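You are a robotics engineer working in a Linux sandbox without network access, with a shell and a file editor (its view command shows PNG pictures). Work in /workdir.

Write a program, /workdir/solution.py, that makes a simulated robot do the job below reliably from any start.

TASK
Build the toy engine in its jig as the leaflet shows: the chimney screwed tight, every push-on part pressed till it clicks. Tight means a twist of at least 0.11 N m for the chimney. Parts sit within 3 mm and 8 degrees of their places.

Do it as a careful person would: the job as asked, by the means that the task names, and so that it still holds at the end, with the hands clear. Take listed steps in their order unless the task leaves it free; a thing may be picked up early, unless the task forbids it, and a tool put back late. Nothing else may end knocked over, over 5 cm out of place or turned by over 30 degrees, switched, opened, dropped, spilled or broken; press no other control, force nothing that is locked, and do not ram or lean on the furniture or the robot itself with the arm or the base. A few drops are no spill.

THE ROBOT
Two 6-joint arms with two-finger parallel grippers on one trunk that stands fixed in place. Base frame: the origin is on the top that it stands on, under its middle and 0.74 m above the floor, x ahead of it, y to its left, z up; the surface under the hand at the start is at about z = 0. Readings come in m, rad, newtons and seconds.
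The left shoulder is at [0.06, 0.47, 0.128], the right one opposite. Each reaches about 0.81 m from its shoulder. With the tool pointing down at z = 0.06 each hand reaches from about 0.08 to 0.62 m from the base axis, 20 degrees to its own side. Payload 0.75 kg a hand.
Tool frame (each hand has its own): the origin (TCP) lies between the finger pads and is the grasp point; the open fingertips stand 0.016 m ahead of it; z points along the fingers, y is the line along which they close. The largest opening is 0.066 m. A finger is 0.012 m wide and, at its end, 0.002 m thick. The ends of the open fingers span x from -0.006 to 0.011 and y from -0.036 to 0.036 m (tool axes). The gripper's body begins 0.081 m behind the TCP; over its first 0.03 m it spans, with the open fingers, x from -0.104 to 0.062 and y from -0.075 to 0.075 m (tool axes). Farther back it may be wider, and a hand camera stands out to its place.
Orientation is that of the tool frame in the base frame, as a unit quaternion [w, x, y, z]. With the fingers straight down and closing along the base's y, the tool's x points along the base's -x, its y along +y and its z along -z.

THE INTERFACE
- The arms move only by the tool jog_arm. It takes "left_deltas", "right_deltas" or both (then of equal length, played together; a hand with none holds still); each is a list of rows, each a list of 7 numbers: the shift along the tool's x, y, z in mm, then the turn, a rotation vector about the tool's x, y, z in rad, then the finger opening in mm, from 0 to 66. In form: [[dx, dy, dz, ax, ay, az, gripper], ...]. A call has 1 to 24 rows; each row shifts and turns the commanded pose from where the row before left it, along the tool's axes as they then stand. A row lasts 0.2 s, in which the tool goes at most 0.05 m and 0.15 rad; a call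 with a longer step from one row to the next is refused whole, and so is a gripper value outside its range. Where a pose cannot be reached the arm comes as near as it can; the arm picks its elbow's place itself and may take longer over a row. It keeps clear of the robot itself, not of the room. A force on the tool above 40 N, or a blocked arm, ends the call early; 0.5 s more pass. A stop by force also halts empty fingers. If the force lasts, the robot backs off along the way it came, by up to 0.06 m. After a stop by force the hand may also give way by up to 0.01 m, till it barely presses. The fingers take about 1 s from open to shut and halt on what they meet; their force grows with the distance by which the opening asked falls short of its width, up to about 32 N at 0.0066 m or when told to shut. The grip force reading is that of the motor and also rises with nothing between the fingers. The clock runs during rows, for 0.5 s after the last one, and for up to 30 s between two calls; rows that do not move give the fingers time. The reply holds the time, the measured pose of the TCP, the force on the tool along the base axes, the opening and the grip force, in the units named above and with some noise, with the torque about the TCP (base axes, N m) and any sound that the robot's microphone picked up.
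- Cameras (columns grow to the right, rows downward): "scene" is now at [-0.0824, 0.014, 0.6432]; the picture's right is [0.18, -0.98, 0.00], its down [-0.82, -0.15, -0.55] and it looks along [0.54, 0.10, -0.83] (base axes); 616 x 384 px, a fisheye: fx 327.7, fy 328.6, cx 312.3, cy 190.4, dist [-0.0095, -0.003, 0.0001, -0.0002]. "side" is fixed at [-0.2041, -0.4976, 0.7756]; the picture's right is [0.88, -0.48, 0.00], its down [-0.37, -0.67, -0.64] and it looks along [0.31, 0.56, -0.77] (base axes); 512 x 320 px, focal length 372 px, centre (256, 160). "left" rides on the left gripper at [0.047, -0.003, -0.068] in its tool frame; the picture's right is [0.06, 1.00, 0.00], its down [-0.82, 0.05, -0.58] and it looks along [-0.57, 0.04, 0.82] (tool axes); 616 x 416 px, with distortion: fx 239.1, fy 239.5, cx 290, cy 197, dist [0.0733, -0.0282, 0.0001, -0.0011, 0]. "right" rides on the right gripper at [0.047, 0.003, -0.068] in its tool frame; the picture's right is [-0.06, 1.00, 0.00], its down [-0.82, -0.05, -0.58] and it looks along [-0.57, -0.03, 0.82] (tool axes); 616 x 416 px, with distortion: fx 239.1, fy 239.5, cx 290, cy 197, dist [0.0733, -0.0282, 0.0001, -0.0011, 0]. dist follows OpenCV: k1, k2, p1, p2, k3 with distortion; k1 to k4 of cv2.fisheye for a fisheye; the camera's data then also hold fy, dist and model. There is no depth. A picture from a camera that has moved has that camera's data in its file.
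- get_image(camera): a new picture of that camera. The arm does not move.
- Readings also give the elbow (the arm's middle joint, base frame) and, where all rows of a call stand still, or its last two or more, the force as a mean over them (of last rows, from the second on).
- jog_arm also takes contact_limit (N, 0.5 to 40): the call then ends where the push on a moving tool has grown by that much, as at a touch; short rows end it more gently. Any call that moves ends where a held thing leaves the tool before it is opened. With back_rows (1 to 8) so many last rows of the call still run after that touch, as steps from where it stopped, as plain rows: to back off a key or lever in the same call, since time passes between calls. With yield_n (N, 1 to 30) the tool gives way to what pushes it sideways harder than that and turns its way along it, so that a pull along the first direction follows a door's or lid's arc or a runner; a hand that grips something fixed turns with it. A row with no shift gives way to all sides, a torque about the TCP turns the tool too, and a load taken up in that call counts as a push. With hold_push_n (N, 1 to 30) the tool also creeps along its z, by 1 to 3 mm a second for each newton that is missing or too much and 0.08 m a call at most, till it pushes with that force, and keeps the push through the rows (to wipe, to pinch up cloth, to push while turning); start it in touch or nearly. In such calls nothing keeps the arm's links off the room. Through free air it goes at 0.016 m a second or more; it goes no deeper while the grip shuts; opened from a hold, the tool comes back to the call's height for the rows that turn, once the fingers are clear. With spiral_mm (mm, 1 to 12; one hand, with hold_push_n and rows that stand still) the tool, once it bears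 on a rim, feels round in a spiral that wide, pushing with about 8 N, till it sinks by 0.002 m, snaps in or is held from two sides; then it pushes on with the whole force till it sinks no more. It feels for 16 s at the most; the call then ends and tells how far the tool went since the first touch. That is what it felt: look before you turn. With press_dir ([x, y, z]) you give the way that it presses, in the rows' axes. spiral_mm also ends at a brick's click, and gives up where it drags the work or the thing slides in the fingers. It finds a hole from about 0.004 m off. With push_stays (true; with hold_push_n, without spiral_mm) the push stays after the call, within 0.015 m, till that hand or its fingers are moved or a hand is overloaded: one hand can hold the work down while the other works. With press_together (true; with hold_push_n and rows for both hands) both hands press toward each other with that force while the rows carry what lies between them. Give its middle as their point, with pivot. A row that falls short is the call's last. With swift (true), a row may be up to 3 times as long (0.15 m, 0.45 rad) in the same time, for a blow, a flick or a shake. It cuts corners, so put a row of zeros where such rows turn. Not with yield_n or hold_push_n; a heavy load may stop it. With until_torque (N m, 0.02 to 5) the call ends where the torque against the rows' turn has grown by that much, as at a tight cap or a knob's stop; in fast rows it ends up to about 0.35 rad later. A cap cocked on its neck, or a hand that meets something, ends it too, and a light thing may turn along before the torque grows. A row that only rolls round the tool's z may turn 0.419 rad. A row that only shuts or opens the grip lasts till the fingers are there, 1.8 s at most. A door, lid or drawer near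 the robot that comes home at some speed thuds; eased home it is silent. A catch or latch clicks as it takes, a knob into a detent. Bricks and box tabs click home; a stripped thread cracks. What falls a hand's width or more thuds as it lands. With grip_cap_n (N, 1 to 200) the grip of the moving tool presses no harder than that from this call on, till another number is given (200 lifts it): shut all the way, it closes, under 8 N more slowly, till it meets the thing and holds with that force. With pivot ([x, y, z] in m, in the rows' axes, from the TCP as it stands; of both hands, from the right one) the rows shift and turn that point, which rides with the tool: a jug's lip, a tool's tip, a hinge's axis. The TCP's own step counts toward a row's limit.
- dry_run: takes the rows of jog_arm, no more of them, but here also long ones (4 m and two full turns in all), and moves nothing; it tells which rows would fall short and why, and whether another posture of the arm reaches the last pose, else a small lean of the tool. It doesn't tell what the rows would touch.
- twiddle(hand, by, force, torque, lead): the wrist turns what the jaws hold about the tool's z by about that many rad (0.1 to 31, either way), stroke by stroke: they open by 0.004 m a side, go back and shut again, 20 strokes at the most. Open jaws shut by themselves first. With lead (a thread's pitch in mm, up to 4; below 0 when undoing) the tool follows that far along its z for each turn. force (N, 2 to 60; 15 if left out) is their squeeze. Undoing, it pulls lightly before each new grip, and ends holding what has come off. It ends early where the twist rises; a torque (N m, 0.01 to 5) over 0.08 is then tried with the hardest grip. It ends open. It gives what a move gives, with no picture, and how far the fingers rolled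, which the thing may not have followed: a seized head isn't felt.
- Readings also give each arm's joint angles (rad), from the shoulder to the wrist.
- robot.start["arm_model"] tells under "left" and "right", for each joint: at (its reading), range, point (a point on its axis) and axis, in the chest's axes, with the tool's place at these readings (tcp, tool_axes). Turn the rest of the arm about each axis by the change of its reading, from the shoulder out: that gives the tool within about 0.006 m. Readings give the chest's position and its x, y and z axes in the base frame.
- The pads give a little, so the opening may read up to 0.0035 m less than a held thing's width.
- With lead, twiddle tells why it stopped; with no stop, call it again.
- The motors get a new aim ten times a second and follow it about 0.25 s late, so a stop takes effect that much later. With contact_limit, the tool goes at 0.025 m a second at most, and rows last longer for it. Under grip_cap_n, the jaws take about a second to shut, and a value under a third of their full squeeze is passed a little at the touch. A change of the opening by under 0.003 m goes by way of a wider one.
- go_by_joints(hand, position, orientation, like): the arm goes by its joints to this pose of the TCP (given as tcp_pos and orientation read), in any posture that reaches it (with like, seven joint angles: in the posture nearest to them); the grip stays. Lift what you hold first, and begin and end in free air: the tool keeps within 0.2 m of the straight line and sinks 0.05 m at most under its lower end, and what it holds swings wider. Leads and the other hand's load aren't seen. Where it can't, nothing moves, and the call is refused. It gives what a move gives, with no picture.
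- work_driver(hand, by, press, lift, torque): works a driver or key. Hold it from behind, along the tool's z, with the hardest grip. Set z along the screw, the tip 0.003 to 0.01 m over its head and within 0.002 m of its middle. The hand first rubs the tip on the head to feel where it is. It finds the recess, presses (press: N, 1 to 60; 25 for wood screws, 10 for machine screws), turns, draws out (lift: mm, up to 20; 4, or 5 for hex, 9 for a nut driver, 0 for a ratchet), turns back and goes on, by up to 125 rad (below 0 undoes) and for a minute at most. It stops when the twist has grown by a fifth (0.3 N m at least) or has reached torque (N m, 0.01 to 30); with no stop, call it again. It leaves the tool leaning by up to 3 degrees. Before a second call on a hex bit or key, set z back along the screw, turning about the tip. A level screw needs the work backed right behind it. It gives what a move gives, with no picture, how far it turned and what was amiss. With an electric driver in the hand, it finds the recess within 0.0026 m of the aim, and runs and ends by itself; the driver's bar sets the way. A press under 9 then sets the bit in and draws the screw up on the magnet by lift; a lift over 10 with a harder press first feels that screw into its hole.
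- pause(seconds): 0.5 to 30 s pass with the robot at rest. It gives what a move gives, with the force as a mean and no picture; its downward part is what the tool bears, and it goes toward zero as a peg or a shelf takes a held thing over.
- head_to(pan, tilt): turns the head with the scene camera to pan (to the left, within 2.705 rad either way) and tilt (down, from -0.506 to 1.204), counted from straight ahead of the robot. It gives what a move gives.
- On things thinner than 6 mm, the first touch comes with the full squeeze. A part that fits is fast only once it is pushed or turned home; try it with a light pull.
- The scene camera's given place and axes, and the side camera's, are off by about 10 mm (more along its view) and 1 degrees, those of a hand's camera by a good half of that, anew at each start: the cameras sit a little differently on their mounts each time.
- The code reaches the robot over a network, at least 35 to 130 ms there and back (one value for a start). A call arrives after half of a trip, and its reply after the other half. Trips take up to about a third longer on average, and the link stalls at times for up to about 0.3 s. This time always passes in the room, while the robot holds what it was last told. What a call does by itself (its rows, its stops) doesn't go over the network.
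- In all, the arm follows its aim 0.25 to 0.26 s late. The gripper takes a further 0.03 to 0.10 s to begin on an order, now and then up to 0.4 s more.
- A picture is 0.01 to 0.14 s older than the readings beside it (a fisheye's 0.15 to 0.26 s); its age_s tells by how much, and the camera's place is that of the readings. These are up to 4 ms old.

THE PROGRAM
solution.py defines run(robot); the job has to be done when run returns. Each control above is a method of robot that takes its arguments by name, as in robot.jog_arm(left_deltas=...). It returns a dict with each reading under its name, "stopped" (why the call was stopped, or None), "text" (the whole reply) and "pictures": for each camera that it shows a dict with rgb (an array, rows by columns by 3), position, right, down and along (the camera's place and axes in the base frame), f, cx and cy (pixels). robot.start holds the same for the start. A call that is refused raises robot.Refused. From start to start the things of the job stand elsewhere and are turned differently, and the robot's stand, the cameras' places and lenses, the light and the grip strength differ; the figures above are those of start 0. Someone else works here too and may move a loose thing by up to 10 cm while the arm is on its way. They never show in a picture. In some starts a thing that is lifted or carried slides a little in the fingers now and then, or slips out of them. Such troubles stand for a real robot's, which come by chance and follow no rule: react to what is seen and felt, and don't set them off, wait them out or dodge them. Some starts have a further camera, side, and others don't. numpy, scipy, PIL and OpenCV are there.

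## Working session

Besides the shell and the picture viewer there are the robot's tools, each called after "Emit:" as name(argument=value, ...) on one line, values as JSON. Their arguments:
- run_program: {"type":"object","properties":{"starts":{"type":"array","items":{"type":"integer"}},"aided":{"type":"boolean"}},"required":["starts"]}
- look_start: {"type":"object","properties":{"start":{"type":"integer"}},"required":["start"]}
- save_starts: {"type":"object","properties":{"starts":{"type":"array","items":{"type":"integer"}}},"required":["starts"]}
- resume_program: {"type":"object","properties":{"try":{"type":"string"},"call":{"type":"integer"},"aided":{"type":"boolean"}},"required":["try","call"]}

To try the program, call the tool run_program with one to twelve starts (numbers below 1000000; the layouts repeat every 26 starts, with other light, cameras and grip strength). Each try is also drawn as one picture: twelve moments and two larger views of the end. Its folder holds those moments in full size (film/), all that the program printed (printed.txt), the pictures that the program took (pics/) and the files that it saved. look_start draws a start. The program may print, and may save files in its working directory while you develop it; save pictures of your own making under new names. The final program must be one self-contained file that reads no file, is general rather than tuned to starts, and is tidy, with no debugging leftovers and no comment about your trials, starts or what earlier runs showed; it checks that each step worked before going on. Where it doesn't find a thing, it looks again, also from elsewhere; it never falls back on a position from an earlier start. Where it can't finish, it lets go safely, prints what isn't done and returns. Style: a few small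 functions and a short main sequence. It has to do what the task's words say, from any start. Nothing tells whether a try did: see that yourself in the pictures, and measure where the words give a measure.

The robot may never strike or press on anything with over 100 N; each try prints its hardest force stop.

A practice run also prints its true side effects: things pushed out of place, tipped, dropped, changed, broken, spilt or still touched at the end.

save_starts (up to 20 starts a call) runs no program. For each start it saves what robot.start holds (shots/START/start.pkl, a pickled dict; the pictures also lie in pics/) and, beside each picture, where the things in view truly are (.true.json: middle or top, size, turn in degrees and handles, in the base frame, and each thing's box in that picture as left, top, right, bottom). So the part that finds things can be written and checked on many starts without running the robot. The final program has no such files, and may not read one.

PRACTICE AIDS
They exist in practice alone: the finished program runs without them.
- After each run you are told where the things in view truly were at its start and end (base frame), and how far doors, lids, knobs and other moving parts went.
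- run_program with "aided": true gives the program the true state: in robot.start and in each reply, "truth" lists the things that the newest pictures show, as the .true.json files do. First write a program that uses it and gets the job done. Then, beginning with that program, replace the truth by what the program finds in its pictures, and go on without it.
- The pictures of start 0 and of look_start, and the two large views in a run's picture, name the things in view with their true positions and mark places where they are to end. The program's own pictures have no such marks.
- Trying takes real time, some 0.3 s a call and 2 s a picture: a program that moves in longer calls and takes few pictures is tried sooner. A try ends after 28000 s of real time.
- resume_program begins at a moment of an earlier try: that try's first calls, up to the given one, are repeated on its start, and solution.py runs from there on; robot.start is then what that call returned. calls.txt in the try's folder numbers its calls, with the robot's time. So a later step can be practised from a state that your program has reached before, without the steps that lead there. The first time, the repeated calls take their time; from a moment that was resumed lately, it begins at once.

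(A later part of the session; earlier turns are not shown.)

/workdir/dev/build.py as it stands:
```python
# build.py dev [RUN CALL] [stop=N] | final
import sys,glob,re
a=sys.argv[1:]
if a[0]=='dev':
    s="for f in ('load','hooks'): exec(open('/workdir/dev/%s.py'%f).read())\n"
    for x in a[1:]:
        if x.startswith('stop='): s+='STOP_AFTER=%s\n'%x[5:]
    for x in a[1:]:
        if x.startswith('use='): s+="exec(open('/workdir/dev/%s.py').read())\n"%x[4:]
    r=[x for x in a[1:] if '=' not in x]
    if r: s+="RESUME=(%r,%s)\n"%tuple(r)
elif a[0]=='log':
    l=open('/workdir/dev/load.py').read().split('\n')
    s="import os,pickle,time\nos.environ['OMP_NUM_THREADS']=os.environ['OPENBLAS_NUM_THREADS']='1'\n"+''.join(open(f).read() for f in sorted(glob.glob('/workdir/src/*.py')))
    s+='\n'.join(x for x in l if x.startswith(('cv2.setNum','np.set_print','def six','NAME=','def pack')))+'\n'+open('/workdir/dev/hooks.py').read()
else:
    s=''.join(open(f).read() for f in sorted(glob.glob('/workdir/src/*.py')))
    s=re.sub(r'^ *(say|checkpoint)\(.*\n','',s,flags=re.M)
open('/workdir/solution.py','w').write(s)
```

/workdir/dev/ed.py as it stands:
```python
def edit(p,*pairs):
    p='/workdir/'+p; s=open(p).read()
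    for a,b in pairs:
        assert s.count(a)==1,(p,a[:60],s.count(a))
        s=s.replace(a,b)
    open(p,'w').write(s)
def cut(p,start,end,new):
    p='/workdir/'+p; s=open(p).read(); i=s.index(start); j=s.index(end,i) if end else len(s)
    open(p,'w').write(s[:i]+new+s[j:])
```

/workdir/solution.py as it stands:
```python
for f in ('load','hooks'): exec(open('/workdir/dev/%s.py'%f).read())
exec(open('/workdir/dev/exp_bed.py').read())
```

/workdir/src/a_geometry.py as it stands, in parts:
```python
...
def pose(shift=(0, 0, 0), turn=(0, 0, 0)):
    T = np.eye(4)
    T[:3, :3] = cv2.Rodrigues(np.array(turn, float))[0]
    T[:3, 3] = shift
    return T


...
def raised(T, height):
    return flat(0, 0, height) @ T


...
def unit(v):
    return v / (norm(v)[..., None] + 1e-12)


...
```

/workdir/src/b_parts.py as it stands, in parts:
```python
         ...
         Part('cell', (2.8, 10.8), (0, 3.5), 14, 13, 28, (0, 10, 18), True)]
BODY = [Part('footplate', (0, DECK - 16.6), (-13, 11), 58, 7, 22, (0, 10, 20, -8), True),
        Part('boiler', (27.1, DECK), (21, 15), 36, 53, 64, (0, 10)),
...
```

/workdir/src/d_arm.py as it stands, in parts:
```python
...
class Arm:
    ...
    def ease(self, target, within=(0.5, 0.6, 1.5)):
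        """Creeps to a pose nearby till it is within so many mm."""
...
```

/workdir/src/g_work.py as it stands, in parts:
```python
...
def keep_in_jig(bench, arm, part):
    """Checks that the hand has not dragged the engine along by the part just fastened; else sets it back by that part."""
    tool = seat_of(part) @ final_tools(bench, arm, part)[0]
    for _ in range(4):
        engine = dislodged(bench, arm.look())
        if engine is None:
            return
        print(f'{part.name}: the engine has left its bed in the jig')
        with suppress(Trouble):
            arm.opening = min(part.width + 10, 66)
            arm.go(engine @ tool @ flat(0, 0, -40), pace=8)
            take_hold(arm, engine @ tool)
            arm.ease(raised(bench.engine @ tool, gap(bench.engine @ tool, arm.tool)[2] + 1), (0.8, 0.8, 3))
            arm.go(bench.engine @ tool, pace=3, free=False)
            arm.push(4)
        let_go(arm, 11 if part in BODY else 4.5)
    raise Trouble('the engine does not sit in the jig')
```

```bash
cd /workdir; python dev/build.py log; for s in 104016 104000; do echo == $s; grep -E 'DISPLACE|TRUTH|\] bed|heard|TROUBLE|END' runs/065_start$s/log.txt | sed -e "s/'e chassis', //; s/'footplate', //" | cut -c1-130; done; echo; for s in 78004 78009 78018 78025 78010; do grep -E '\] bed' runs/065_start$s/log.txt | cut -c1-100; done
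```

```text
== 104016
[431]  >> jog_arm ['heard: snap']
[437] bed [ 0.6 ,  0.54 ,  0.55 ,  0.45 ,  0.45 ] [-0.07 -0.01 -0.02 0.02 0.13 -0.05]
[437] TRUTH False [([85.0, 23.0, 34.0] , ([243.0, 156.0, 35.0] ]
[533]  >> jog_arm ['heard: snap']
[539] bed [ 0.69 ,  0.65 ,  0.56 ,  0.61 ,  0.56 ] [ 0.34 0.5 -0.21 -0.01 -0.02 0.05]
[539] TRUTH False [([84.0, 24.0, 34.0] , ([84.0, 31.0, 72.0] ]
[539] DISPLACE footplate 1 0
[555] bed [ 0.31 ,  0.75 ,  0.45 ,  0.48 ,  0.46 ] [ 7.69 0.28 4.36 -0.16 -2.92 -0.1 ]
[555] TRUTH True [([85.0, 30.0, 38.0] , ([85.0, 35.0, 76.0] ]
[571] bed [ 0.68 ,  0.49 ,  0.44 ,  0.52 ,  0.38 ] [-0.43 -0.54 -0.08 -0.01 0.04 0.01]
[571] TRUTH False [([86.0, 23.0, 34.0] , ([86.0, 29.0, 72.0] ]
[582] TROUBLE boiler stopped in row 6 (left hand : the held thing left the tool; the commanded pose is now the measured one [157.0
[792] bed [ 0.7 ,  0.5 ,  0.47 ,  0.44 ,  0.3 ] [ 0.81 -0.79 -0.22 0.04 0.1 0.09]
[792] TRUTH False [([85.0, 23.0, 34.0] , ([85.0, 30.0, 72.0] ]
[792] DISPLACE chimney 1.0 0
[807] bed [ 0.47 ,  0.66 ,  0.43 ,  0.37 ,  0.3 ] [ 4.96 0.16 3.92 -0.13 -3.22 0.06]
[807] TRUTH True [([85.0, 28.0, 38.0] , ([85.0, 32.0, 76.0] ]
[820] bed [ 0.42 ,  0.66 ,  0.43 ,  0.38 ,  0.36 ] [ 2.98 -0.33 4.01 -0.06 -3.11 -0.03]
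[820] TRUTH True [([86.0, 26.0, 38.0] , ([86.0, 31.0, 76.0] ]
[838] bed [ 0.41 ,  0.64 ,  0.41 ,  0.34 ,  0.35 ] [ 4.27 -0.27 3.96 0.03 -3.22 0.01]
[838] TRUTH True [([86.0, 27.0, 38.0] , ([86.0, 32.0, 76.0] ]
[855] bed [ 0.69 ,  0.52 ,  0.42 ,  0.43 ,  0.31 ] [-0.26 -0.24 -0.72 0. -0.09 0.04]
[855] TRUTH False [([86.0, 23.0, 34.0] , ([86.0, 30.0, 72.0] ]
[886]  >> jog_arm ['heard: snap']
[892] bed [ 0.71 ,  0.54 ,  0.54 ,  0.38 ,  0.39 ] [ 0.45 0.36 0. -0.04 0.09 0.1 ]
[892] TRUTH False [([85.0, 24.0, 34.0] , ([85.0, 31.0, 72.0] ]
[892] DISPLACE dome 1.0 0
[908] bed [ 0.44 ,  0.66 ,  0.44 ,  0.33 ,  0.34 ] [ 4.67 -0.02 5.26 0.13 -2.89 -0.35]
[908] TRUTH True [([86.0, 27.0, 38.0] , ([86.0, 32.0, 76.0] ]
[921] bed [ 0.42 ,  0.67 ,  0.4 ,  0.39 ,  0.36 ] [ 3.21 -0.08 4.7 0.6 -3.04 -0.27]
[921] TRUTH True [([86.0, 26.0, 38.0] , ([86.0, 31.0, 76.0] ]
[934] bed [ 0.47 ,  0.71 ,  0.48 ,  0.41 ,  0.36 ] [ 3.02 -0.1 4.95 0.58 -3.09 -0.23]
[934] TRUTH True [([86.0, 26.0, 38.0] , ([86.0, 30.0, 76.0] ]
[951] bed [ 0.69 ,  0.49 ,  0.5 ,  0.4 ,  0.38 ] [-0.36 0.5 0.33 0.03 -0. -0. ]
[951] TRUTH False [([85.0, 23.0, 34.0] , ([85.0, 29.0, 72.0] ]
[988]  >> jog_arm ['heard: snap']
[994] bed [ 0.63 ,  0.46 ,  0.5 ,  0.3 ,  0.24 ] [ 0.58 0.49 0. -0. -0. 0.04]
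[994] TRUTH False [([85.0, 24.0, 34.0] , ([85.0, 30.0, 72.0] ]
[994] DISPLACE headlamp 1.0 0
[1006] bed [ 0.33 ,  0.58 ,  0.3 ,  0.24 ,  0.22 ] [ 5.51 0.64 4.37 -0.01 -2.97 -0.11]
[1006] TRUTH True [([85.0, 29.0, 38.0] , ([85.0, 34.0, 76.0] ]
[1020] bed [ 0.65 ,  0.41 ,  0.47 ,  0.31 ,  0.29 ] [-0.11 0.33 0.05 -0.03 -0.09 -0.03]
[1020] TRUTH False [([85.0, 23.0, 34.0] , ([85.0, 29.0, 72.0] ]
[1050]  >> jog_arm ['heard: snap']
[1056] bed [ 0.74 ,  0.68 ,  0.49 ,  0.38 ,  0.39 ] [-0.23 0.33 0.06 -0.06 -0.06 -0.01]
[1056] TRUTH False [([85.0, 23.0, 34.0] , ([85.0, 29.0, 72.0] ]
[1056] DISPLACE bunker -1.0 0
[1065]  >> jog_arm ['heard: pop']
[1072] bed [ 0.28 ,  0.29 ,  0.3 ,  0.34 ,  0.28 ] [ 0.05 -0.67 0.1 0.02 -0.02 0.05]
[1072] TRUTH False [([85.0, 23.0, 34.0] , ([85.0, 30.0, 72.0] ]
[1169]  >> jog_arm ['heard: snap']
[1175] bed [ 0.59 ,  0.46 ,  0.38 ,  0.23 ,  0.33 ] [ 0.14 -0.02 -0.09 0.02 0.02 -0.07]
[1175] TRUTH False [([85.0, 24.0, 34.0] , ([85.0, 30.0, 72.0] ]
[1175] DISPLACE cab -1.0 0
[1191] bed [ 0.27 ,  0.34 ,  0.6 ,  0.27 ,  0.32 ] [-6.08 -0.34 4.82 -0.02 2.97 -0.2 ]
[1191] TRUTH True [([85.0, 18.0, 38.0] , ([85.0, 27.0, 76.0] ]
[1208] bed [ 0.27 ,  0.35 ,  0.59 ,  0.3 ,  0.28 ] [-4.86 0.12 4.86 0.17 3.17 0.41]
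[1208] TRUTH True [([85.0, 20.0, 38.0] , ([85.0, 29.0, 76.0] ]
[1227] bed [ 0.61 ,  0.46 ,  0.43 ,  0.33 ,  0.39 ] [ 0.38 -0.21 0.04 0.03 0.04 0.01]
[1227] TRUTH False [([85.0, 24.0, 34.0] , ([85.0, 31.0, 72.0] ]
[1377]  >> jog_arm ['heard: snap']
[1381] bed [ 0.56 ,  0.51 ,  0.39 ,  0.25 ,  0.2 ] [-0.07 0.19 0.04 0.02 -0. -0.01]
[1381] TRUTH False [([85.0, 24.0, 34.0] , ([85.0, 31.0, 72.0] ]
[1425]  >> jog_arm ['heard: pop']
[1440]  >> jog_arm ['heard: snap']
[1493] END real 2660 cpu 164 sim 2354 mem 326
== 104000
[334] TROUBLE cell out of reach [ 152.94 369.38 25.6 -139. -78.5 0.52] 26.2
[414]  >> jog_arm ['heard: snap']
[420] bed [ 0.46 ,  0.4 ,  0.44 ,  0.37 ,  0.37 ] [ 1.49 -0.48 -0.22 0.01 0.02 -0.16]
[420] TRUTH False [([165.0, 26.0, 34.0] , ([33.0, -177.0, 35.0] ]
[420] DISPLACE cell -1 0
[432] bed [ 0.42 ,  0.42 ,  0.51 ,  0.33 ,  0.35 ] [-4.99 -0.5 3.85 -0.11 3.23 -0.11]
[432] TRUTH True [([164.0, 31.0, 38.0] , ([33.0, -177.0, 35.0] ]
[446] bed [ 0.51 ,  0.49 ,  0.5 ,  0.41 ,  0.39 ] [-0.16 0.2 -0.67 0.01 0.08 0. ]
[446] TRUTH False [([165.0, 27.0, 34.0] , ([33.0, -177.0, 35.0] ]
[485]  >> jog_arm ['heard: snap']
[491] bed [ 0.79 ,  0.72 ,  0.52 ,  0.73 ,  0.68 ] [ 0.56 -0.56 -0.49 0.02 -0.05 0.12]
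[491] TRUTH False [([165.0, 26.0, 34.0] , ([165.0, 19.0, 72.0] ]
[491] DISPLACE footplate -1 0
[507] bed [ 0.42 ,  0.49 ,  0.79 ,  0.58 ,  0.55 ] [-4.53 -0.72 3.99 0.41 2.54 0.42]
[507] TRUTH True [([164.0, 30.0, 38.0] , ([164.0, 21.0, 76.0] ]
[521] bed [ 0.78 ,  0.72 ,  0.61 ,  0.69 ,  0.69 ] [ 0.51 -0.33 -0.34 0.01 -0.04 -0.13]
[521] TRUTH False [([165.0, 26.0, 34.0] , ([165.0, 19.0, 72.0] ]
[703] bed [ 0.71 ,  0.47 ,  0.55 ,  0.36 ,  0.46 ] [ 0.67 1.46 0.37 -0.06 0.02 0.16]
[703] TRUTH False [([165.0, 26.0, 34.0] , ([165.0, 20.0, 72.0] ]
[703] DISPLACE chimney 1.0 0
[716] bed [ 0.52 ,  0.75 ,  0.44 ,  0.38 ,  0.38 ] [ 5.47 -1.09 4.66 -0.09 -3.29 -0.27]
[716] TRUTH True [([164.0, 21.0, 38.0] , ([164.0, 17.0, 76.0] ]
[732] bed [ 0.46 ,  0.74 ,  0.47 ,  0.42 ,  0.37 ] [ 6. -0.82 4.82 -0.14 -3.15 -0.06]
[732] TRUTH True [([164.0, 21.0, 38.0] , ([164.0, 17.0, 76.0] ]
[747] bed [ 0.49 ,  0.74 ,  0.47 ,  0.38 ,  0.43 ] [ 3.24 -0.13 4.73 -0.15 -3.14 -0.16]
[747] TRUTH True [([165.0, 23.0, 38.0] , ([165.0, 19.0, 76.0] ]
[759] bed [ 0.51 ,  0.74 ,  0.5 ,  0.36 ,  0.43 ] [ 3.93 -0.51 4.73 -0.15 -3.16 -0.04]
[759] TRUTH True [([165.0, 23.0, 38.0] , ([165.0, 18.0, 76.0] ]
[773] END real 1447 cpu 88 sim 1147 mem 293

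[353] bed [ 0.57 ,  0.56 ,  0.52 ,  0.46 ,  0.46 ] [ 0.4 -0.4 0.01 0.01 0.05 0.04]
[388] bed [ 0.8 ,  0.62 ,  0.45 ,  0.62 ,  0.72 ] [ 0.44 0.15 -0.55 -0. -0.01 0.01]
[606] bed [ 0.8 ,  0.59 ,  0.61 ,  0.42 ,  0.46 ] [ 0.33 1. 0.43 -0.2 -0.02 0.07]
[644] bed [ 0.79 ,  0.63 ,  0.53 ,  0.4 ,  0.49 ] [ 0.17 0.13 0.28 0.03 0.03 -0.09]
[685] bed [ 0.7 ,  0.63 ,  0.54 ,  0.23 ,  0.29 ] [-0.08 -0.09 0.19 -0.03 -0.03 -0.03]
[728] bed [ 0.86 ,  0.77 ,  0.84 ,  0.53 ,  0.35 ] [-0.12 0.49 0.74 -0.03 -0.06 0. ]
[789] bed [ 0.76 ,  0.62 ,  0.73 ,  0.37 ,  0.47 ] [ 0.21 0.24 0.03 -0.05 -0.02 -0.01]
[837] bed [ 0.78 ,  0.56 ,  0.41 ,  0.21 ,  0.41 ] [-0.25 0.09 -0.01 -0.05 -0.05 0.04]
[356] bed [ 0.53 ,  0.51 ,  0.53 ,  0.44 ,  0.37 ] [ 0.45 0.16 -0.25 0.02 0.06 -0.05]
[391] bed [ 0.76 ,  0.61 ,  0.5 ,  0.64 ,  0.63 ] [-0.07 0.38 -0.93 -0.01 -0.09 0.05]
[574] bed [ 0.63 ,  0.52 ,  0.53 ,  0.39 ,  0.39 ] [ 0.27 1.21 0.04 -0.19 -0.02 0.14]
[614] bed [ 0.71 ,  0.5 ,  0.48 ,  0.36 ,  0.39 ] [ 0.11 0.15 -0.21 0.01 0.02 0.07]
[653] bed [ 0.65 ,  0.41 ,  0.46 ,  0.21 ,  0.24 ] [ 0.2 0.05 -0.52 -0.01 0.03 -0.04]
[688] bed [ 0.76 ,  0.71 ,  0.7 ,  0.44 ,  0.29 ] [ 0.21 -0.39 0.42 0. -0.06 -0. ]
[737] bed [ 0.62 ,  0.49 ,  0.6 ,  0.4 ,  0.41 ] [-0.36 0.26 -0.09 -0.02 0.03 -0.01]
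[796] bed [ 0.64 ,  0.49 ,  0.34 ,  0.3 ,  0.38 ] [ 0.3 0.46 0.21 -0.01 0.08 0.02]
[344] bed [ 0.61 ,  0.51 ,  0.58 ,  0.48 ,  0.44 ] [ 1.02 0.42 -0.39 -0.03 0.12 0.05]
[381] bed [ 0.82 ,  0.7 ,  0.56 ,  0.66 ,  0.67 ] [ 0.04 0.46 -0.25 -0.01 -0.05 -0.02]
[577] bed [ 0.69 ,  0.53 ,  0.57 ,  0.38 ,  0.47 ] [ 0.5 0.8 0.08 -0.05 0.05 0.19]
[609] bed [ 0.79 ,  0.57 ,  0.56 ,  0.41 ,  0.39 ] [-0.13 0.39 -0.17 0.04 -0.03 0.07]
[648] bed [ 0.7 ,  0.67 ,  0.57 ,  0.28 ,  0.25 ] [ 0.45 -0.1 -0.09 0.03 -0.04 -0.06]
[682] bed [ 0.84 ,  0.79 ,  0.84 ,  0.59 ,  0.53 ] [ 0.13 -0.09 -0.23 0.02 -0.08 -0.01]
[726] bed [ 0.73 ,  0.57 ,  0.69 ,  0.44 ,  0.45 ] [-0.15 -0.05 0.02 -0.01 0.07 -0.05]
[770] bed [ 0.72 ,  0.56 ,  0.46 ,  0.44 ,  0.43 ] [-0.08 0.1 0.2 -0.03 0. 0.03]
[346] bed [ 0.59 ,  0.58 ,  0.52 ,  0.44 ,  0.39 ] [ 0.41 0.73 0.07 -0.01 0.05 -0.02]
[386] bed [ 0.78 ,  0.65 ,  0.42 ,  0.68 ,  0.64 ] [-0.83 -0.13 -0.54 0.01 -0.07 -0.05]
[583] bed [ 0.69 ,  0.53 ,  0.46 ,  0.34 ,  0.44 ] [0.42 0.67 0.04 0. 0.03 0.05]
[617] bed [ 0.72 ,  0.59 ,  0.46 ,  0.35 ,  0.35 ] [-0.14 -0.03 0.03 -0. 0.02 0.08]
[652] bed [ 0.67 ,  0.4 ,  0.45 ,  0.26 ,  0.23 ] [ 0.32 0.08 -0.31 0. -0.05 -0.08]
[689] bed [ 0.84 ,  0.79 ,  0.82 ,  0.52 ,  0.39 ] [ 0.39 -0.04 0.41 0.05 -0.08 0. ]
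[753] bed [ 0.61 ,  0.44 ,  0.59 ,  0.35 ,  0.29 ] [-0.75 0.14 -0.84 0.03 -0.15 -0. ]
[812] bed [ 0.72 ,  0.57 ,  0.53 ,  0.33 ,  0.43 ] [-0.04 0.21 0.45 -0.01 0.03 -0.04]
[346] bed [ 0.47 ,  0.41 ,  0.46 ,  0.33 ,  0.38 ] [ 0.34 -0.18 0.19 0.02 0.03 0.11]
[387] bed [ 0.79 ,  0.67 ,  0.55 ,  0.66 ,  0.74 ] [ 0.45 0.36 -0.03 -0.01 0.03 -0.14]
[571] bed [ 0.74 ,  0.54 ,  0.52 ,  0.36 ,  0.44 ] [ 0.98 0.72 -0.11 -0.04 0.04 0.07]
[605] bed [ 0.79 ,  0.58 ,  0.53 ,  0.44 ,  0.48 ] [-0.09 -0.05 -0.1 -0.04 -0.03 0.02]
[642] bed [ 0.72 ,  0.68 ,  0.48 ,  0.27 ,  0.23 ] [ 0.54 0.17 0.06 0.07 -0.01 -0.05]
[677] bed [ 0.86 ,  0.78 ,  0.82 ,  0.39 ,  0.4 ] [ 0.48 -0.14 0.72 0. 0.01 0.04]
[715] bed [ 0.7 ,  0.56 ,  0.66 ,  0.41 ,  0.44 ] [-0.39 -0.17 -0.37 -0.08 -0.1 -0.05]
[761] bed [ 0.77 ,  0.56 ,  0.34 ,  0.29 ,  0.46 ] [ 1.04 0.61 0.31 -0.04 0.09 -0.01]
```

```bash
cd /workdir; cp -r src dev/src_old14; cat > /tmp/e.py <<'E'
exec(open('dev/ed.py').read())
edit('src/g_work.py',
("""            arm.ease(raised(bench.engine @ tool, gap(bench.engine @ tool, arm.tool)[2] + 1), (0.8, 0.8, 3))
""","""            home = gap(engine, bench.engine)[:3] * (1, 1, 0)
            arm.go(pose(home + beyond * unit(home)) @ arm.tool, pace=2, free=False)
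"""),
("""    for _ in range(4):
        engine = dislodged""","""    for beyond in (2, 3, 4, 5, 6):
        engine = dislodged"""))
E
python /tmp/e.py; python dev/build.py final; python - <<'E'
import ast,re,collections
s=open('/workdir/solution.py').read(); t=ast.parse(s)
words=collections.Counter(re.findall(r'\w+',s))
names=[n.name for n in ast.walk(t) if isinstance(n,(ast.FunctionDef,ast.ClassDef))]+[n.id for n in ast.walk(t) if isinstance(n,ast.Name) and isinstance(n.ctx,ast.Store)]+[n.attr for n in ast.walk(t) if isinstance(n,ast.Attribute) and isinstance(n.ctx,ast.Store)]+[a.name for n in ast.walk(t) if isinstance(n,ast.ImportFrom) for a in n.names]
print('once:',[n for n in set(names) if words[n]<2])
for f in ast.walk(t):
    if isinstance(f,ast.FunctionDef):
        st={n.id for n in ast.walk(f) if isinstance(n,ast.Name) and isinstance(n.ctx,ast.Store)}|{a.arg for a in f.args.args}
        ld={n.id for n in ast.walk(f) if isinstance(n,ast.Name) and isinstance(n.ctx,ast.Load)}
        if st-ld-{'_','self'}: print(f.name,st-ld-{'_','self'})
ns={}; exec(s,ns)
import builtins
allst=set(names)|{a.arg for n in ast.walk(t) if isinstance(n,ast.arguments) for a in n.args+[x for x in (n.vararg,n.kwarg) if x]}|set(ns)|set(dir(builtins))|{n.name for n in ast.walk(t) if isinstance(n,ast.ExceptHandler)}
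print('undefined',{n.id for n in ast.walk(t) if isinstance(n,ast.Name)}-allst)
print(len(s.split('\n')),max(map(len,s.split('\n'))), re.findall(r'say|checkpoint|truth|open\(|pickle',s))
E
grep -n '#' solution.py | cut -c1-170 | grep -v -- '-----'; grep -n 'print(' solution.py; tail -45 solution.py; cp solution.py dev/final_A.py
```

```text
once: ['run']
undefined set()
1776 142 []
324:# The leaflet's steps. seat: the part's place (x, z) in the chassis; hold: where upright fingertips lie on it (x, z);
325:# entry: how high over its seat it may first touch; hover: how high it is lined up;
326:# leans: by how many degrees the hand may lean to the front as it puts the part on, the best first.
382:EDGE_NOISE = 1.5  # pixels
383:SCREENS = [SHAPES[name] for name in ('finger', 'other finger', 'leaflet')]  # these hide what lies behind them
384:SHOWS = 0.22  # the share of its edges that a picture has to show of a thing
607:        top = 60 if corners[:, 2].max() > 100 else 100  # pictures show only the foot of a tall thing
619:            steady = np.where(np.isin(colours[:, 0], STEEL + GREY), 0.2 + abs(normals @ eye[2, :3]), 1)  # steep metal mirrors the table
728:TRAIL = np.array([1.5, 11, 6, 2, 2.5, 2.5]) / 1000  # how far friction keeps each joint behind its aim (rad)
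729:STIFFNESS = np.array([43, 265, 227, 10, 37, 10])  # N m / rad
730:MARGINS = np.array([0.1, 0.03, 0.03, 0.4, 0.1, 0.1])  # how far planned ways keep each joint from its stops (rad)
732:PAD = flat(2.3, 0, 16)  # the middle of the fingertips in the tool's frame
742:        self.snaps = self.pops = 0  # how often it has heard a joint take, and come loose
1029:        self.tried, self.slid = [], []  # the grasps that failed, and the parts that slid in the fingers
1238:# A way to take hold of a part: the part's pose, the tool's pose in its frame, its width between the fingers,
1239:# and whether it can be put on like that.
1308:        if arm.gap > arm.opening + 4:  # the robot judges a way with the fingers as they stand
1529:        if part.name == 'roof':  # it drops in by itself, and is pressed afterwards
1635:        print(f'{part.name}: the engine has left its bed in the jig')
1722:            print(f'{part.name}: {trouble}')
1771:        print('A push-on part has come loose.' if bench.loose_joints() > 0 else 'The engine is built.')
1773:        print(f'Stopped: {trouble}. Not put on:', ', '.join(part.name for part in bench.todo) or 'nothing')
    footplate, _, _, dome, headlamp, bunker, cab, roof = BODY
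    cab, footplate = cab._replace(hold=(-18.7, 8), leans=(-40,)), footplate._replace(hold=(-10, 11))
    for part in (cab, roof, bunker, cab, footplate, headlamp, dome):
        if bench.loose_joints() > 0 and all(part.name != other.name for other in bench.todo):
            arm = bench.work_with(front=part not in (cab, footplate))
            try:
                press_again(bench, arm, part, final_tool(part, part.leans[0]))
            except Trouble:
                clear_away(bench, arm)


def add(bench, part):
    """Does one step of the leaflet with the arm on that end of the jig, and checks that the rest still holds."""
    arm = bench.work_with(front=part in BODY)
    put_on(bench, arm, part)
    bench.built += alone(part.name, seat_of(part))
    bench.todo.remove(part)
    if part.clicks or part.name == 'chimney':
        keep_in_jig(bench, arm, part)
    mend(bench)


def get_ready(bench):
    """Finds the jig and what stands round it, and calibrates both arms on the jig."""
    bench.find_jig()
    bench.find_fixtures()
    first_guess, sightings = bench.jig, []
    for arm in bench.arms:
        learn_arm(bench, arm, first_guess, sightings)
        bench.park(arm)
    bench.find_fixtures()
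    bench.survey()


def run(robot):
    bench = Bench(robot)
    try:
        get_ready(bench)
        for part in list(bench.todo):
            add(bench, part)
        print('A push-on part has come loose.' if bench.loose_joints() > 0 else 'The engine is built.')
    except (Trouble, robot.Refused) as trouble:
        print(f'Stopped: {trouble}. Not put on:', ', '.join(part.name for part in bench.todo) or 'nothing')
    for arm in bench.arms:
        clear_away(bench, arm)
```

Emit:
run_program(starts=[130000,130005,130008,130012,130013,130014,130016,130021,130022,130023])

```text
start 130000: the program ran to its end; ended at 1305 s after 872 calls; force stops 0; side effects: none; picture: runs/066_start130000/film.png
truly, at the start (base frame, m): engine chassis middle [0.041, 0.218, 0.012], turned -92.0 degrees; geared wheelset middle [0.14, 0.26, 0.026], turned -90.0 degrees; plain wheelset middle [0.14, 0.312, 0.026], turned -90.0 degrees; plain wheelset middle [0.14, 0.208, 0.026], turned -90.0 degrees; engine motor middle [0.243, 0.106, 0.008], turned -106.0 degrees; ballast weight middle [0.251, 0.272, 0.011], turned -56.0 degrees; green boiler middle [0.116, -0.173, 0.025], turned -94.0 degrees; green cell middle [0.153, 0.377, 0.007], turned -119.0 degrees; red footplate middle [0.033, -0.177, 0.035], turned -93.0 degrees; chimney middle [0.247, -0.082, 0.015], turned -101.0 degrees; yellow dome middle [0.275, -0.217, 0.009], turned -60.0 degrees; headlamp middle [0.171, -0.298, 0.009], turned -109.0 degrees; blue cab middle [0.084, -0.314, 0.022], turned -106.0 degrees; cab roof middle [0.297, -0.164, 0.007], turned -91.0 degrees; coal bunker middle [0.376, -0.173, 0.012], turned -68.0 degrees; engine leaflet middle [0.413, 0.096, 0.133], turned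 -89.0 degrees
truly, at the end (base frame, m): engine chassis middle [0.164, 0.027, 0.034], turned -90.0 degrees; geared wheelset middle [0.164, 0.06, 0.03], turned -90.0 degrees; plain wheelset middle [0.165, 0.016, 0.03], turned -90.0 degrees; plain wheelset middle [0.164, -0.028, 0.03], turned -90.0 degrees; engine motor middle [0.164, 0.076, 0.038], turned -90.0 degrees; ballast weight middle [0.165, -0.046, 0.035], turned -90.0 degrees; green boiler middle [0.164, -0.007, 0.079], turned -90.0 degrees; green cell middle [0.164, 0.017, 0.04], turned -90.0 degrees; red footplate middle [0.164, 0.02, 0.072], turned -90.0 degrees; chimney middle [0.165, -0.036, 0.11], turned -112.0 degrees; yellow dome middle [0.164, 0.0, 0.105], turned -63.0 degrees; headlamp middle [0.165, -0.059, 0.063], turned -90.0 degrees; blue cab middle [0.164, 0.059, 0.076], turned -90.0 degrees; cab roof middle [0.164, 0.059, 0.099], turned -90.0 degrees; coal bunker middle [0.164, 0.093, 0.066], turned -90.0 degrees; small parts carton middle [0.545, 0.48, 0.065], turned -84.0 degrees
cell: out of reach
headlamp: out of reach
The engine is built.

start 130005: the program ran to its end; ended at 1184 s after 770 calls; force stops 0; side effects: none; picture: runs/066_start130005/film.png
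truly, at the start (base frame, m): engine chassis middle [-0.003, 0.283, 0.012], turned -92.0 degrees; geared wheelset middle [0.14, 0.26, 0.026], turned -90.0 degrees; plain wheelset middle [0.14, 0.312, 0.026], turned -90.0 degrees; plain wheelset middle [0.14, 0.208, 0.026], turned -90.0 degrees; engine motor middle [0.292, 0.061, 0.008], turned -56.0 degrees; ballast weight middle [0.195, 0.203, 0.011], turned -89.0 degrees; green boiler middle [0.169, -0.166, 0.025], turned -87.0 degrees; green cell middle [0.274, 0.255, 0.007], turned -100.0 degrees; red footplate middle [-0.001, -0.239, 0.035], turned -95.0 degrees; chimney middle [0.323, -0.055, 0.015], turned -75.0 degrees; yellow dome middle [0.249, -0.199, 0.009], turned -52.0 degrees; headlamp middle [0.267, -0.143, 0.009], turned -83.0 degrees; blue cab middle [0.116, -0.259, 0.022], turned -102.0 degrees; cab roof middle [0.329, -0.128, 0.007], turned -107.0 degrees; coal bunker middle [0.304, -0.23, 0.012], turned -92.0 degrees; engine leaflet middle [0.497, 0.085, 0.133], turned -89.0 degrees
truly, at the end (base frame, m): engine chassis middle [0.165, 0.026, 0.034], turned -90.0 degrees; geared wheelset middle [0.164, 0.059, 0.03], turned -90.0 degrees; plain wheelset middle [0.164, 0.015, 0.03], turned -90.0 degrees; plain wheelset middle [0.164, -0.029, 0.03], turned -90.0 degrees; engine motor middle [0.164, 0.076, 0.038], turned -91.0 degrees; ballast weight middle [0.164, -0.046, 0.035], turned -90.0 degrees; green boiler middle [0.164, -0.008, 0.079], turned -90.0 degrees; green cell middle [0.165, 0.016, 0.041], turned -90.0 degrees; red footplate middle [0.165, 0.019, 0.072], turned -90.0 degrees; chimney middle [0.165, -0.037, 0.11], turned -96.0 degrees; yellow dome middle [0.164, -0.001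, 0.105], turned -61.0 degrees; headlamp middle [0.165, -0.059, 0.063], turned -90.0 degrees; blue cab middle [0.165, 0.058, 0.076], turned -90.0 degrees; cab roof middle [0.165, 0.058, 0.099], turned -90.0 degrees; coal bunker middle [0.165, 0.092, 0.066], turned -90.0 degrees; small parts carton middle [0.545, 0.48, 0.065], turned -84.0 degrees
The engine is built.

start 130008: the program ran to its end; ended at 1150 s after 775 calls; force stops 0; side effects: none; picture: runs/066_start130008/film.png
truly, at the start (base frame, m): engine chassis middle [0.055, 0.251, 0.012], turned -95.0 degrees; geared wheelset middle [0.14, 0.26, 0.026], turned -90.0 degrees; plain wheelset middle [0.14, 0.312, 0.026], turned -90.0 degrees; plain wheelset middle [0.14, 0.208, 0.026], turned -90.0 degrees; engine motor middle [0.294, 0.062, 0.008], turned -85.0 degrees; ballast weight middle [0.301, 0.151, 0.011], turned -79.0 degrees; green boiler middle [0.128, -0.179, 0.025], turned -96.0 degrees; green cell middle [0.204, 0.398, 0.007], turned -117.0 degrees; red footplate middle [0.029, -0.227, 0.035], turned -74.0 degrees; chimney middle [0.299, -0.04, 0.015], turned -112.0 degrees; yellow dome middle [0.185, -0.2, 0.009], turned -96.0 degrees; headlamp middle [0.238, -0.19, 0.009], turned -113.0 degrees; blue cab middle [0.161, -0.285, 0.022], turned -114.0 degrees; cab roof middle [0.287, -0.128, 0.007], turned -57.0 degrees; coal bunker middle [0.406, -0.202, 0.012], turned -109.0 degrees; engine leaflet middle [0.468, 0.07, 0.133], turned -81.0 degrees
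truly, at the end (base frame, m): engine chassis middle [0.164, 0.026, 0.034], turned -90.0 degrees; geared wheelset middle [0.164, 0.06, 0.03], turned -90.0 degrees; plain wheelset middle [0.164, 0.015, 0.03], turned -90.0 degrees; plain wheelset middle [0.164, -0.029, 0.03], turned -90.0 degrees; engine motor middle [0.165, 0.076, 0.038], turned -91.0 degrees; ballast weight middle [0.165, -0.047, 0.035], turned -90.0 degrees; green boiler middle [0.164, -0.008, 0.079], turned -90.0 degrees; green cell middle [0.164, 0.016, 0.04], turned -90.0 degrees; red footplate middle [0.164, 0.02, 0.072], turned -90.0 degrees; chimney middle [0.164, -0.036, 0.11], turned -134.0 degrees; yellow dome middle [0.164, -0.001, 0.105], turned -95.0 degrees; headlamp middle [0.164, -0.059, 0.063], turned -89.0 degrees; blue cab middle [0.164, 0.059, 0.076], turned -90.0 degrees; cab roof middle [0.164, 0.059, 0.099], turned -90.0 degrees; coal bunker middle [0.164, 0.092, 0.066], turned -90.0 degrees; small parts carton middle [0.545, 0.48, 0.065], turned -84.0 degrees
The engine is built.

start 130012: the program ran to its end; ended at 1200 s after 774 calls; force stops 0; side effects: none; picture: runs/066_start130012/film.png
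truly, at the start (base frame, m): engine chassis middle [0.038, 0.197, 0.012], turned -102.0 degrees; geared wheelset middle [0.14, 0.26, 0.026], turned -90.0 degrees; plain wheelset middle [0.14, 0.312, 0.026], turned -90.0 degrees; plain wheelset middle [0.14, 0.208, 0.026], turned -90.0 degrees; engine motor middle [0.199, 0.197, 0.008], turned -90.0 degrees; ballast weight middle [0.203, 0.308, 0.011], turned -99.0 degrees; green boiler middle [0.127, -0.183, 0.025], turned -99.0 degrees; green cell middle [0.261, 0.347, 0.007], turned -76.0 degrees; red footplate middle [0.033, -0.164, 0.035], turned -76.0 degrees; chimney middle [0.232, -0.141, 0.015], turned -62.0 degrees; yellow dome middle [0.202, -0.187, 0.009], turned -106.0 degrees; headlamp middle [0.178, -0.228, 0.009], turned -107.0 degrees; blue cab middle [0.233, -0.329, 0.022], turned -120.0 degrees; cab roof middle [0.311, -0.169, 0.007], turned -92.0 degrees; coal bunker middle [0.281, -0.231, 0.012], turned -81.0 degrees; engine leaflet middle [0.408, 0.096, 0.133], turned -96.0 degrees
truly, at the end (base frame, m): engine chassis middle [0.165, 0.026, 0.034], turned -90.0 degrees; geared wheelset middle [0.164, 0.06, 0.03], turned -90.0 degrees; plain wheelset middle [0.164, 0.016, 0.03], turned -90.0 degrees; plain wheelset middle [0.166, -0.029, 0.03], turned -90.0 degrees; engine motor middle [0.165, 0.076, 0.038], turned -90.0 degrees; ballast weight middle [0.165, -0.047, 0.035], turned -90.0 degrees; green boiler middle [0.165, -0.008, 0.079], turned -90.0 degrees; green cell middle [0.165, 0.017, 0.041], turned -90.0 degrees; red footplate middle [0.165, 0.02, 0.072], turned -90.0 degrees; chimney middle [0.165, -0.036, 0.11], turned -99.0 degrees; yellow dome middle [0.165, -0.001, 0.105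], turned -106.0 degrees; headlamp middle [0.165, -0.059, 0.063], turned -91.0 degrees; blue cab middle [0.165, 0.059, 0.076], turned -90.0 degrees; cab roof middle [0.165, 0.059, 0.099], turned -90.0 degrees; coal bunker middle [0.165, 0.092, 0.066], turned -90.0 degrees; small parts carton middle [0.545, 0.48, 0.065], turned -84.0 degrees
The engine is built.

start 130013: the program ran to its end; ended at 1255 s after 816 calls; force stops 0; side effects: none; picture: runs/066_start130013/film.png
truly, at the start (base frame, m): engine chassis middle [0.059, 0.253, 0.012], turned -86.0 degrees; geared wheelset middle [0.14, 0.26, 0.026], turned -90.0 degrees; plain wheelset middle [0.14, 0.312, 0.026], turned -90.0 degrees; plain wheelset middle [0.14, 0.208, 0.026], turned -90.0 degrees; engine motor middle [0.263, 0.053, 0.008], turned -126.0 degrees; ballast weight middle [0.286, 0.301, 0.011], turned -54.0 degrees; green boiler middle [0.153, -0.209, 0.025], turned -90.0 degrees; green cell middle [0.293, 0.361, 0.007], turned -81.0 degrees; red footplate middle [0.061, -0.237, 0.035], turned -93.0 degrees; chimney middle [0.268, -0.089, 0.015], turned -56.0 degrees; yellow dome middle [0.189, -0.129, 0.009], turned -61.0 degrees; headlamp middle [0.211, -0.171, 0.009], turned -74.0 degrees; blue cab middle [0.152, -0.342, 0.022], turned -114.0 degrees; cab roof middle [0.297, -0.204, 0.007], turned -57.0 degrees; coal bunker middle [0.406, -0.229, 0.012], turned -85.0 degrees; engine leaflet middle [0.43, 0.106, 0.133], turned -93.0 degrees
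truly, at the end (base frame, m): engine chassis middle [0.165, 0.026, 0.034], turned -90.0 degrees; geared wheelset middle [0.165, 0.059, 0.03], turned -91.0 degrees; plain wheelset middle [0.164, 0.015, 0.03], turned -90.0 degrees; plain wheelset middle [0.164, -0.029, 0.03], turned -90.0 degrees; engine motor middle [0.165, 0.075, 0.038], turned -91.0 degrees; ballast weight middle [0.164, -0.047, 0.035], turned -1.0 degrees; green boiler middle [0.165, -0.007, 0.079], turned -90.0 degrees; green cell middle [0.165, 0.016, 0.04], turned -90.0 degrees; red footplate middle [0.165, 0.02, 0.072], turned -90.0 degrees; chimney middle [0.165, -0.036, 0.11], turned -92.0 degrees; yellow dome middle [0.165, 0.0, 0.105], turned -44.0 degrees; headlamp middle [0.165, -0.059, 0.063], turned -90.0 degrees; blue cab middle [0.165, 0.059, 0.076], turned -91.0 degrees; cab roof middle [0.165, 0.059, 0.099], turned -91.0 degrees; coal bunker middle [0.165, 0.092, 0.066], turned -90.0 degrees; small parts carton middle [0.545, 0.48, 0.065], turned -84.0 degrees
weight: it has been moved
The engine is built.

start 130014: the program ran to its end; ended at 1204 s after 766 calls; force stops 0; side effects: none; picture: runs/066_start130014/film.png
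truly, at the start (base frame, m): engine chassis middle [0.057, 0.303, 0.012], turned -102.0 degrees; geared wheelset middle [0.14, 0.26, 0.026], turned -90.0 degrees; plain wheelset middle [0.14, 0.312, 0.026], turned -90.0 degrees; plain wheelset middle [0.14, 0.208, 0.026], turned -90.0 degrees; engine motor middle [0.266, 0.066, 0.008], turned -129.0 degrees; ballast weight middle [0.232, 0.246, 0.011], turned -85.0 degrees; green boiler middle [0.132, -0.183, 0.025], turned -85.0 degrees; green cell middle [0.293, 0.342, 0.007], turned -76.0 degrees; red footplate middle [0.009, -0.206, 0.035], turned -91.0 degrees; chimney middle [0.226, -0.125, 0.015], turned -58.0 degrees; yellow dome middle [0.211, -0.198, 0.009], turned -105.0 degrees; headlamp middle [0.304, -0.217, 0.009], turned -65.0 degrees; blue cab middle [0.274, -0.328, 0.022], turned -62.0 degrees; cab roof middle [0.286, -0.158, 0.007], turned -89.0 degrees; coal bunker middle [0.172, -0.27, 0.012], turned -120.0 degrees; engine leaflet middle [0.458, -0.053, 0.133], turned -88.0 degrees
truly, at the end (base frame, m): engine chassis middle [0.165, 0.026, 0.034], turned -90.0 degrees; geared wheelset middle [0.164, 0.06, 0.03], turned -90.0 degrees; plain wheelset middle [0.164, 0.015, 0.03], turned -90.0 degrees; plain wheelset middle [0.165, -0.029, 0.03], turned -90.0 degrees; engine motor middle [0.165, 0.076, 0.038], turned -91.0 degrees; ballast weight middle [0.165, -0.047, 0.035], turned -90.0 degrees; green boiler middle [0.166, -0.008, 0.079], turned -90.0 degrees; green cell middle [0.165, 0.017, 0.04], turned -90.0 degrees; red footplate middle [0.165, 0.02, 0.072], turned -90.0 degrees; chimney middle [0.165, -0.036, 0.11], turned -78.0 degrees; yellow dome middle [0.166, -0.001, 0.105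], turned -108.0 degrees; headlamp middle [0.165, -0.059, 0.063], turned -89.0 degrees; blue cab middle [0.165, 0.059, 0.076], turned -90.0 degrees; cab roof middle [0.165, 0.059, 0.099], turned -90.0 degrees; coal bunker middle [0.166, 0.092, 0.066], turned -90.0 degrees; small parts carton middle [0.545, 0.48, 0.065], turned -84.0 degrees
The engine is built.

start 130016: the program ran to its end; ended at 1319 s after 891 calls; force stops 0; side effects: none; picture: runs/066_start130016/film.png
truly, at the start (base frame, m): engine chassis middle [0.189, -0.23, 0.012], turned 90.0 degrees; geared wheelset middle [0.11, -0.21, 0.026], turned 90.0 degrees; plain wheelset middle [0.11, -0.262, 0.026], turned 90.0 degrees; plain wheelset middle [0.11, -0.158, 0.026], turned 90.0 degrees; engine motor middle [-0.067, -0.086, 0.008], turned 87.0 degrees; ballast weight middle [0.052, -0.198, 0.011], turned 82.0 degrees; green boiler middle [0.158, 0.205, 0.025], turned 75.0 degrees; green cell middle [0.019, -0.328, 0.007], turned 106.0 degrees; red footplate middle [0.243, 0.156, 0.035], turned 86.0 degrees; chimney middle [0.081, 0.243, 0.015], turned 100.0 degrees; yellow dome middle [0.031, 0.176, 0.009], turned 66.0 degrees; headlamp middle [-0.104, 0.266, 0.009], turned 97.0 degrees; blue cab middle [0.23, 0.367, 0.022], turned 77.0 degrees; cab roof middle [-0.063, 0.159, 0.007], turned 65.0 degrees; coal bunker middle [-0.092, 0.324, 0.012], turned 74.0 degrees
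truly, at the end (base frame, m): engine chassis middle [0.085, 0.024, 0.034], turned 90.0 degrees; geared wheelset middle [0.085, -0.01, 0.03], turned 90.0 degrees; plain wheelset middle [0.085, 0.034, 0.03], turned 90.0 degrees; plain wheelset middle [0.084, 0.078, 0.03], turned 90.0 degrees; engine motor middle [0.085, -0.027, 0.038], turned 90.0 degrees; ballast weight middle [0.085, 0.096, 0.035], turned 0.0 degrees; green boiler middle [0.085, 0.057, 0.079], turned 90.0 degrees; green cell middle [0.085, 0.033, 0.04], turned 90.0 degrees; red footplate middle [0.085, 0.03, 0.072], turned 90.0 degrees; chimney middle [0.085, 0.086, 0.11], turned 83.0 degrees; yellow dome middle [0.085, 0.05, 0.105], turned 65.0 degrees; headlamp middle [0.085, 0.109, 0.063], turned 90.0 degrees; blue cab middle [0.085, -0.009, 0.076], turned 90.0 degrees; cab roof middle [0.085, -0.009, 0.099], turned 90.0 degrees; coal bunker middle [0.085, -0.042, 0.066], turned 90.0 degrees; label feeder middle [0.054, 0.77, 0.038], turned 90.0 degrees
The engine is built.

start 130021: the program ran to its end; ended at 1215 s after 772 calls; force stops 0; side effects: none; picture: runs/066_start130021/film.png
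truly, at the start (base frame, m): engine chassis middle [0.023, 0.228, 0.012], turned -76.0 degrees; geared wheelset middle [0.14, 0.26, 0.026], turned -90.0 degrees; plain wheelset middle [0.14, 0.312, 0.026], turned -90.0 degrees; plain wheelset middle [0.14, 0.208, 0.026], turned -90.0 degrees; engine motor middle [0.201, 0.18, 0.008], turned -84.0 degrees; ballast weight middle [0.209, 0.246, 0.011], turned -76.0 degrees; green boiler middle [0.138, -0.163, 0.025], turned -83.0 degrees; green cell middle [0.263, 0.374, 0.007], turned -49.0 degrees; red footplate middle [0.039, -0.198, 0.035], turned -104.0 degrees; chimney middle [0.252, -0.155, 0.015], turned -84.0 degrees; yellow dome middle [0.199, -0.18, 0.009], turned -53.0 degrees; headlamp middle [0.226, -0.27, 0.009], turned -79.0 degrees; blue cab middle [0.268, -0.324, 0.022], turned -65.0 degrees; cab roof middle [0.317, -0.167, 0.007], turned -90.0 degrees; coal bunker middle [0.312, -0.249, 0.012], turned -92.0 degrees; engine leaflet middle [0.444, 0.099, 0.133], turned -73.0 degrees
truly, at the end (base frame, m): engine chassis middle [0.164, 0.026, 0.034], turned -90.0 degrees; geared wheelset middle [0.163, 0.059, 0.03], turned -90.0 degrees; plain wheelset middle [0.163, 0.015, 0.03], turned -90.0 degrees; plain wheelset middle [0.163, -0.029, 0.03], turned -90.0 degrees; engine motor middle [0.164, 0.075, 0.038], turned -90.0 degrees; ballast weight middle [0.164, -0.047, 0.035], turned -90.0 degrees; green boiler middle [0.164, -0.008, 0.079], turned -90.0 degrees; green cell middle [0.164, 0.016, 0.04], turned -90.0 degrees; red footplate middle [0.164, 0.019, 0.072], turned -90.0 degrees; chimney middle [0.164, -0.037, 0.11], turned -104.0 degrees; yellow dome middle [0.164, -0.001, 0.105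], turned -54.0 degrees; headlamp middle [0.164, -0.059, 0.063], turned -89.0 degrees; blue cab middle [0.164, 0.058, 0.076], turned -90.0 degrees; cab roof middle [0.164, 0.058, 0.099], turned -90.0 degrees; coal bunker middle [0.164, 0.092, 0.066], turned -90.0 degrees; small parts carton middle [0.545, 0.48, 0.065], turned -84.0 degrees
The engine is built.

start 130022: the program ran to its end; ended at 1409 s after 976 calls; force stops 0; side effects: none; picture: runs/066_start130022/film.png
truly, at the start (base frame, m): engine chassis middle [0.031, 0.246, 0.012], turned -63.0 degrees; geared wheelset middle [0.14, 0.26, 0.026], turned -90.0 degrees; plain wheelset middle [0.14, 0.312, 0.026], turned -90.0 degrees; plain wheelset middle [0.14, 0.208, 0.026], turned -90.0 degrees; engine motor middle [0.328, 0.166, 0.008], turned -116.0 degrees; ballast weight middle [0.305, 0.26, 0.011], turned -68.0 degrees; green boiler middle [0.129, -0.185, 0.025], turned -117.0 degrees; green cell middle [0.174, 0.39, 0.007], turned -94.0 degrees; red footplate middle [0.006, -0.175, 0.035], turned -91.0 degrees; chimney middle [0.214, -0.154, 0.015], turned -114.0 degrees; yellow dome middle [0.25, -0.206, 0.009], turned -83.0 degrees; headlamp middle [0.304, -0.264, 0.009], turned -108.0 degrees; blue cab middle [0.155, -0.326, 0.022], turned -82.0 degrees; cab roof middle [0.288, -0.081, 0.007], turned -87.0 degrees; coal bunker middle [0.421, -0.209, 0.012], turned -73.0 degrees; engine leaflet middle [0.498, 0.115, 0.133], turned -83.0 degrees
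truly, at the end (base frame, m): engine chassis middle [0.165, 0.026, 0.034], turned -90.0 degrees; geared wheelset middle [0.165, 0.06, 0.03], turned -90.0 degrees; plain wheelset middle [0.164, 0.016, 0.03], turned -90.0 degrees; plain wheelset middle [0.166, -0.028, 0.03], turned -90.0 degrees; engine motor middle [0.164, 0.076, 0.038], turned -90.0 degrees; ballast weight middle [0.165, -0.046, 0.035], turned -90.0 degrees; green boiler middle [0.165, -0.007, 0.079], turned -89.0 degrees; green cell middle [0.165, 0.016, 0.041], turned -90.0 degrees; red footplate middle [0.165, 0.02, 0.072], turned -90.0 degrees; chimney middle [0.165, -0.036, 0.11], turned -130.0 degrees; yellow dome middle [0.165, 0.0, 0.105], turned -79.0 degrees; headlamp middle [0.165, -0.059, 0.063], turned -90.0 degrees; blue cab middle [0.165, 0.059, 0.076], turned -90.0 degrees; cab roof middle [0.165, 0.059, 0.099], turned -90.0 degrees; coal bunker middle [0.165, 0.092, 0.066], turned -90.0 degrees; small parts carton middle [0.545, 0.48, 0.065], turned -84.0 degrees
cell: out of reach
boiler: stopped in row 8 (right hand): the held thing left the tool; the commanded pose is now the measured one
The engine is built.

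start 130023: the program ran to its end; ended at 1193 s after 769 calls; force stops 0; side effects: none; picture: runs/066_start130023/film.png
truly, at the start (base frame, m): engine chassis middle [0.003, 0.158, 0.012], turned -93.0 degrees; geared wheelset middle [0.14, 0.26, 0.026], turned -90.0 degrees; plain wheelset middle [0.14, 0.312, 0.026], turned -90.0 degrees; plain wheelset middle [0.14, 0.208, 0.026], turned -90.0 degrees; engine motor middle [0.227, 0.235, 0.008], turned -96.0 degrees; ballast weight middle [0.344, 0.17, 0.011], turned -62.0 degrees; green boiler middle [0.165, -0.194, 0.025], turned -75.0 degrees; green cell middle [0.296, 0.359, 0.007], turned -56.0 degrees; red footplate middle [0.046, -0.167, 0.035], turned -92.0 degrees; chimney middle [0.248, -0.127, 0.015], turned -71.0 degrees; yellow dome middle [0.291, -0.102, 0.009], turned -106.0 degrees; headlamp middle [0.201, -0.12, 0.009], turned -125.0 degrees; blue cab middle [0.18, -0.335, 0.022], turned -96.0 degrees; cab roof middle [0.301, -0.184, 0.007], turned -93.0 degrees; coal bunker middle [0.258, -0.305, 0.012], turned -105.0 degrees; engine leaflet middle [0.52, -0.046, 0.133], turned -90.0 degrees
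truly, at the end (base frame, m): engine chassis middle [0.165, 0.026, 0.034], turned -90.0 degrees; geared wheelset middle [0.165, 0.06, 0.03], turned -90.0 degrees; plain wheelset middle [0.164, 0.015, 0.03], turned -90.0 degrees; plain wheelset middle [0.164, -0.029, 0.03], turned -90.0 degrees; engine motor middle [0.165, 0.075, 0.038], turned -90.0 degrees; ballast weight middle [0.165, -0.047, 0.035], turned -90.0 degrees; green boiler middle [0.165, -0.008, 0.079], turned -90.0 degrees; green cell middle [0.165, 0.017, 0.04], turned -90.0 degrees; red footplate middle [0.165, 0.02, 0.072], turned -90.0 degrees; chimney middle [0.165, -0.036, 0.11], turned -93.0 degrees; yellow dome middle [0.165, -0.001, 0.105], turned -106.0 degrees; headlamp middle [0.166, -0.059, 0.063], turned -91.0 degrees; blue cab middle [0.165, 0.059, 0.076], turned -90.0 degrees; cab roof middle [0.165, 0.059, 0.099], turned -90.0 degrees; coal bunker middle [0.165, 0.092, 0.066], turned 90.0 degrees; small parts carton middle [0.545, 0.48, 0.065], turned -84.0 degrees
The engine is built.
```

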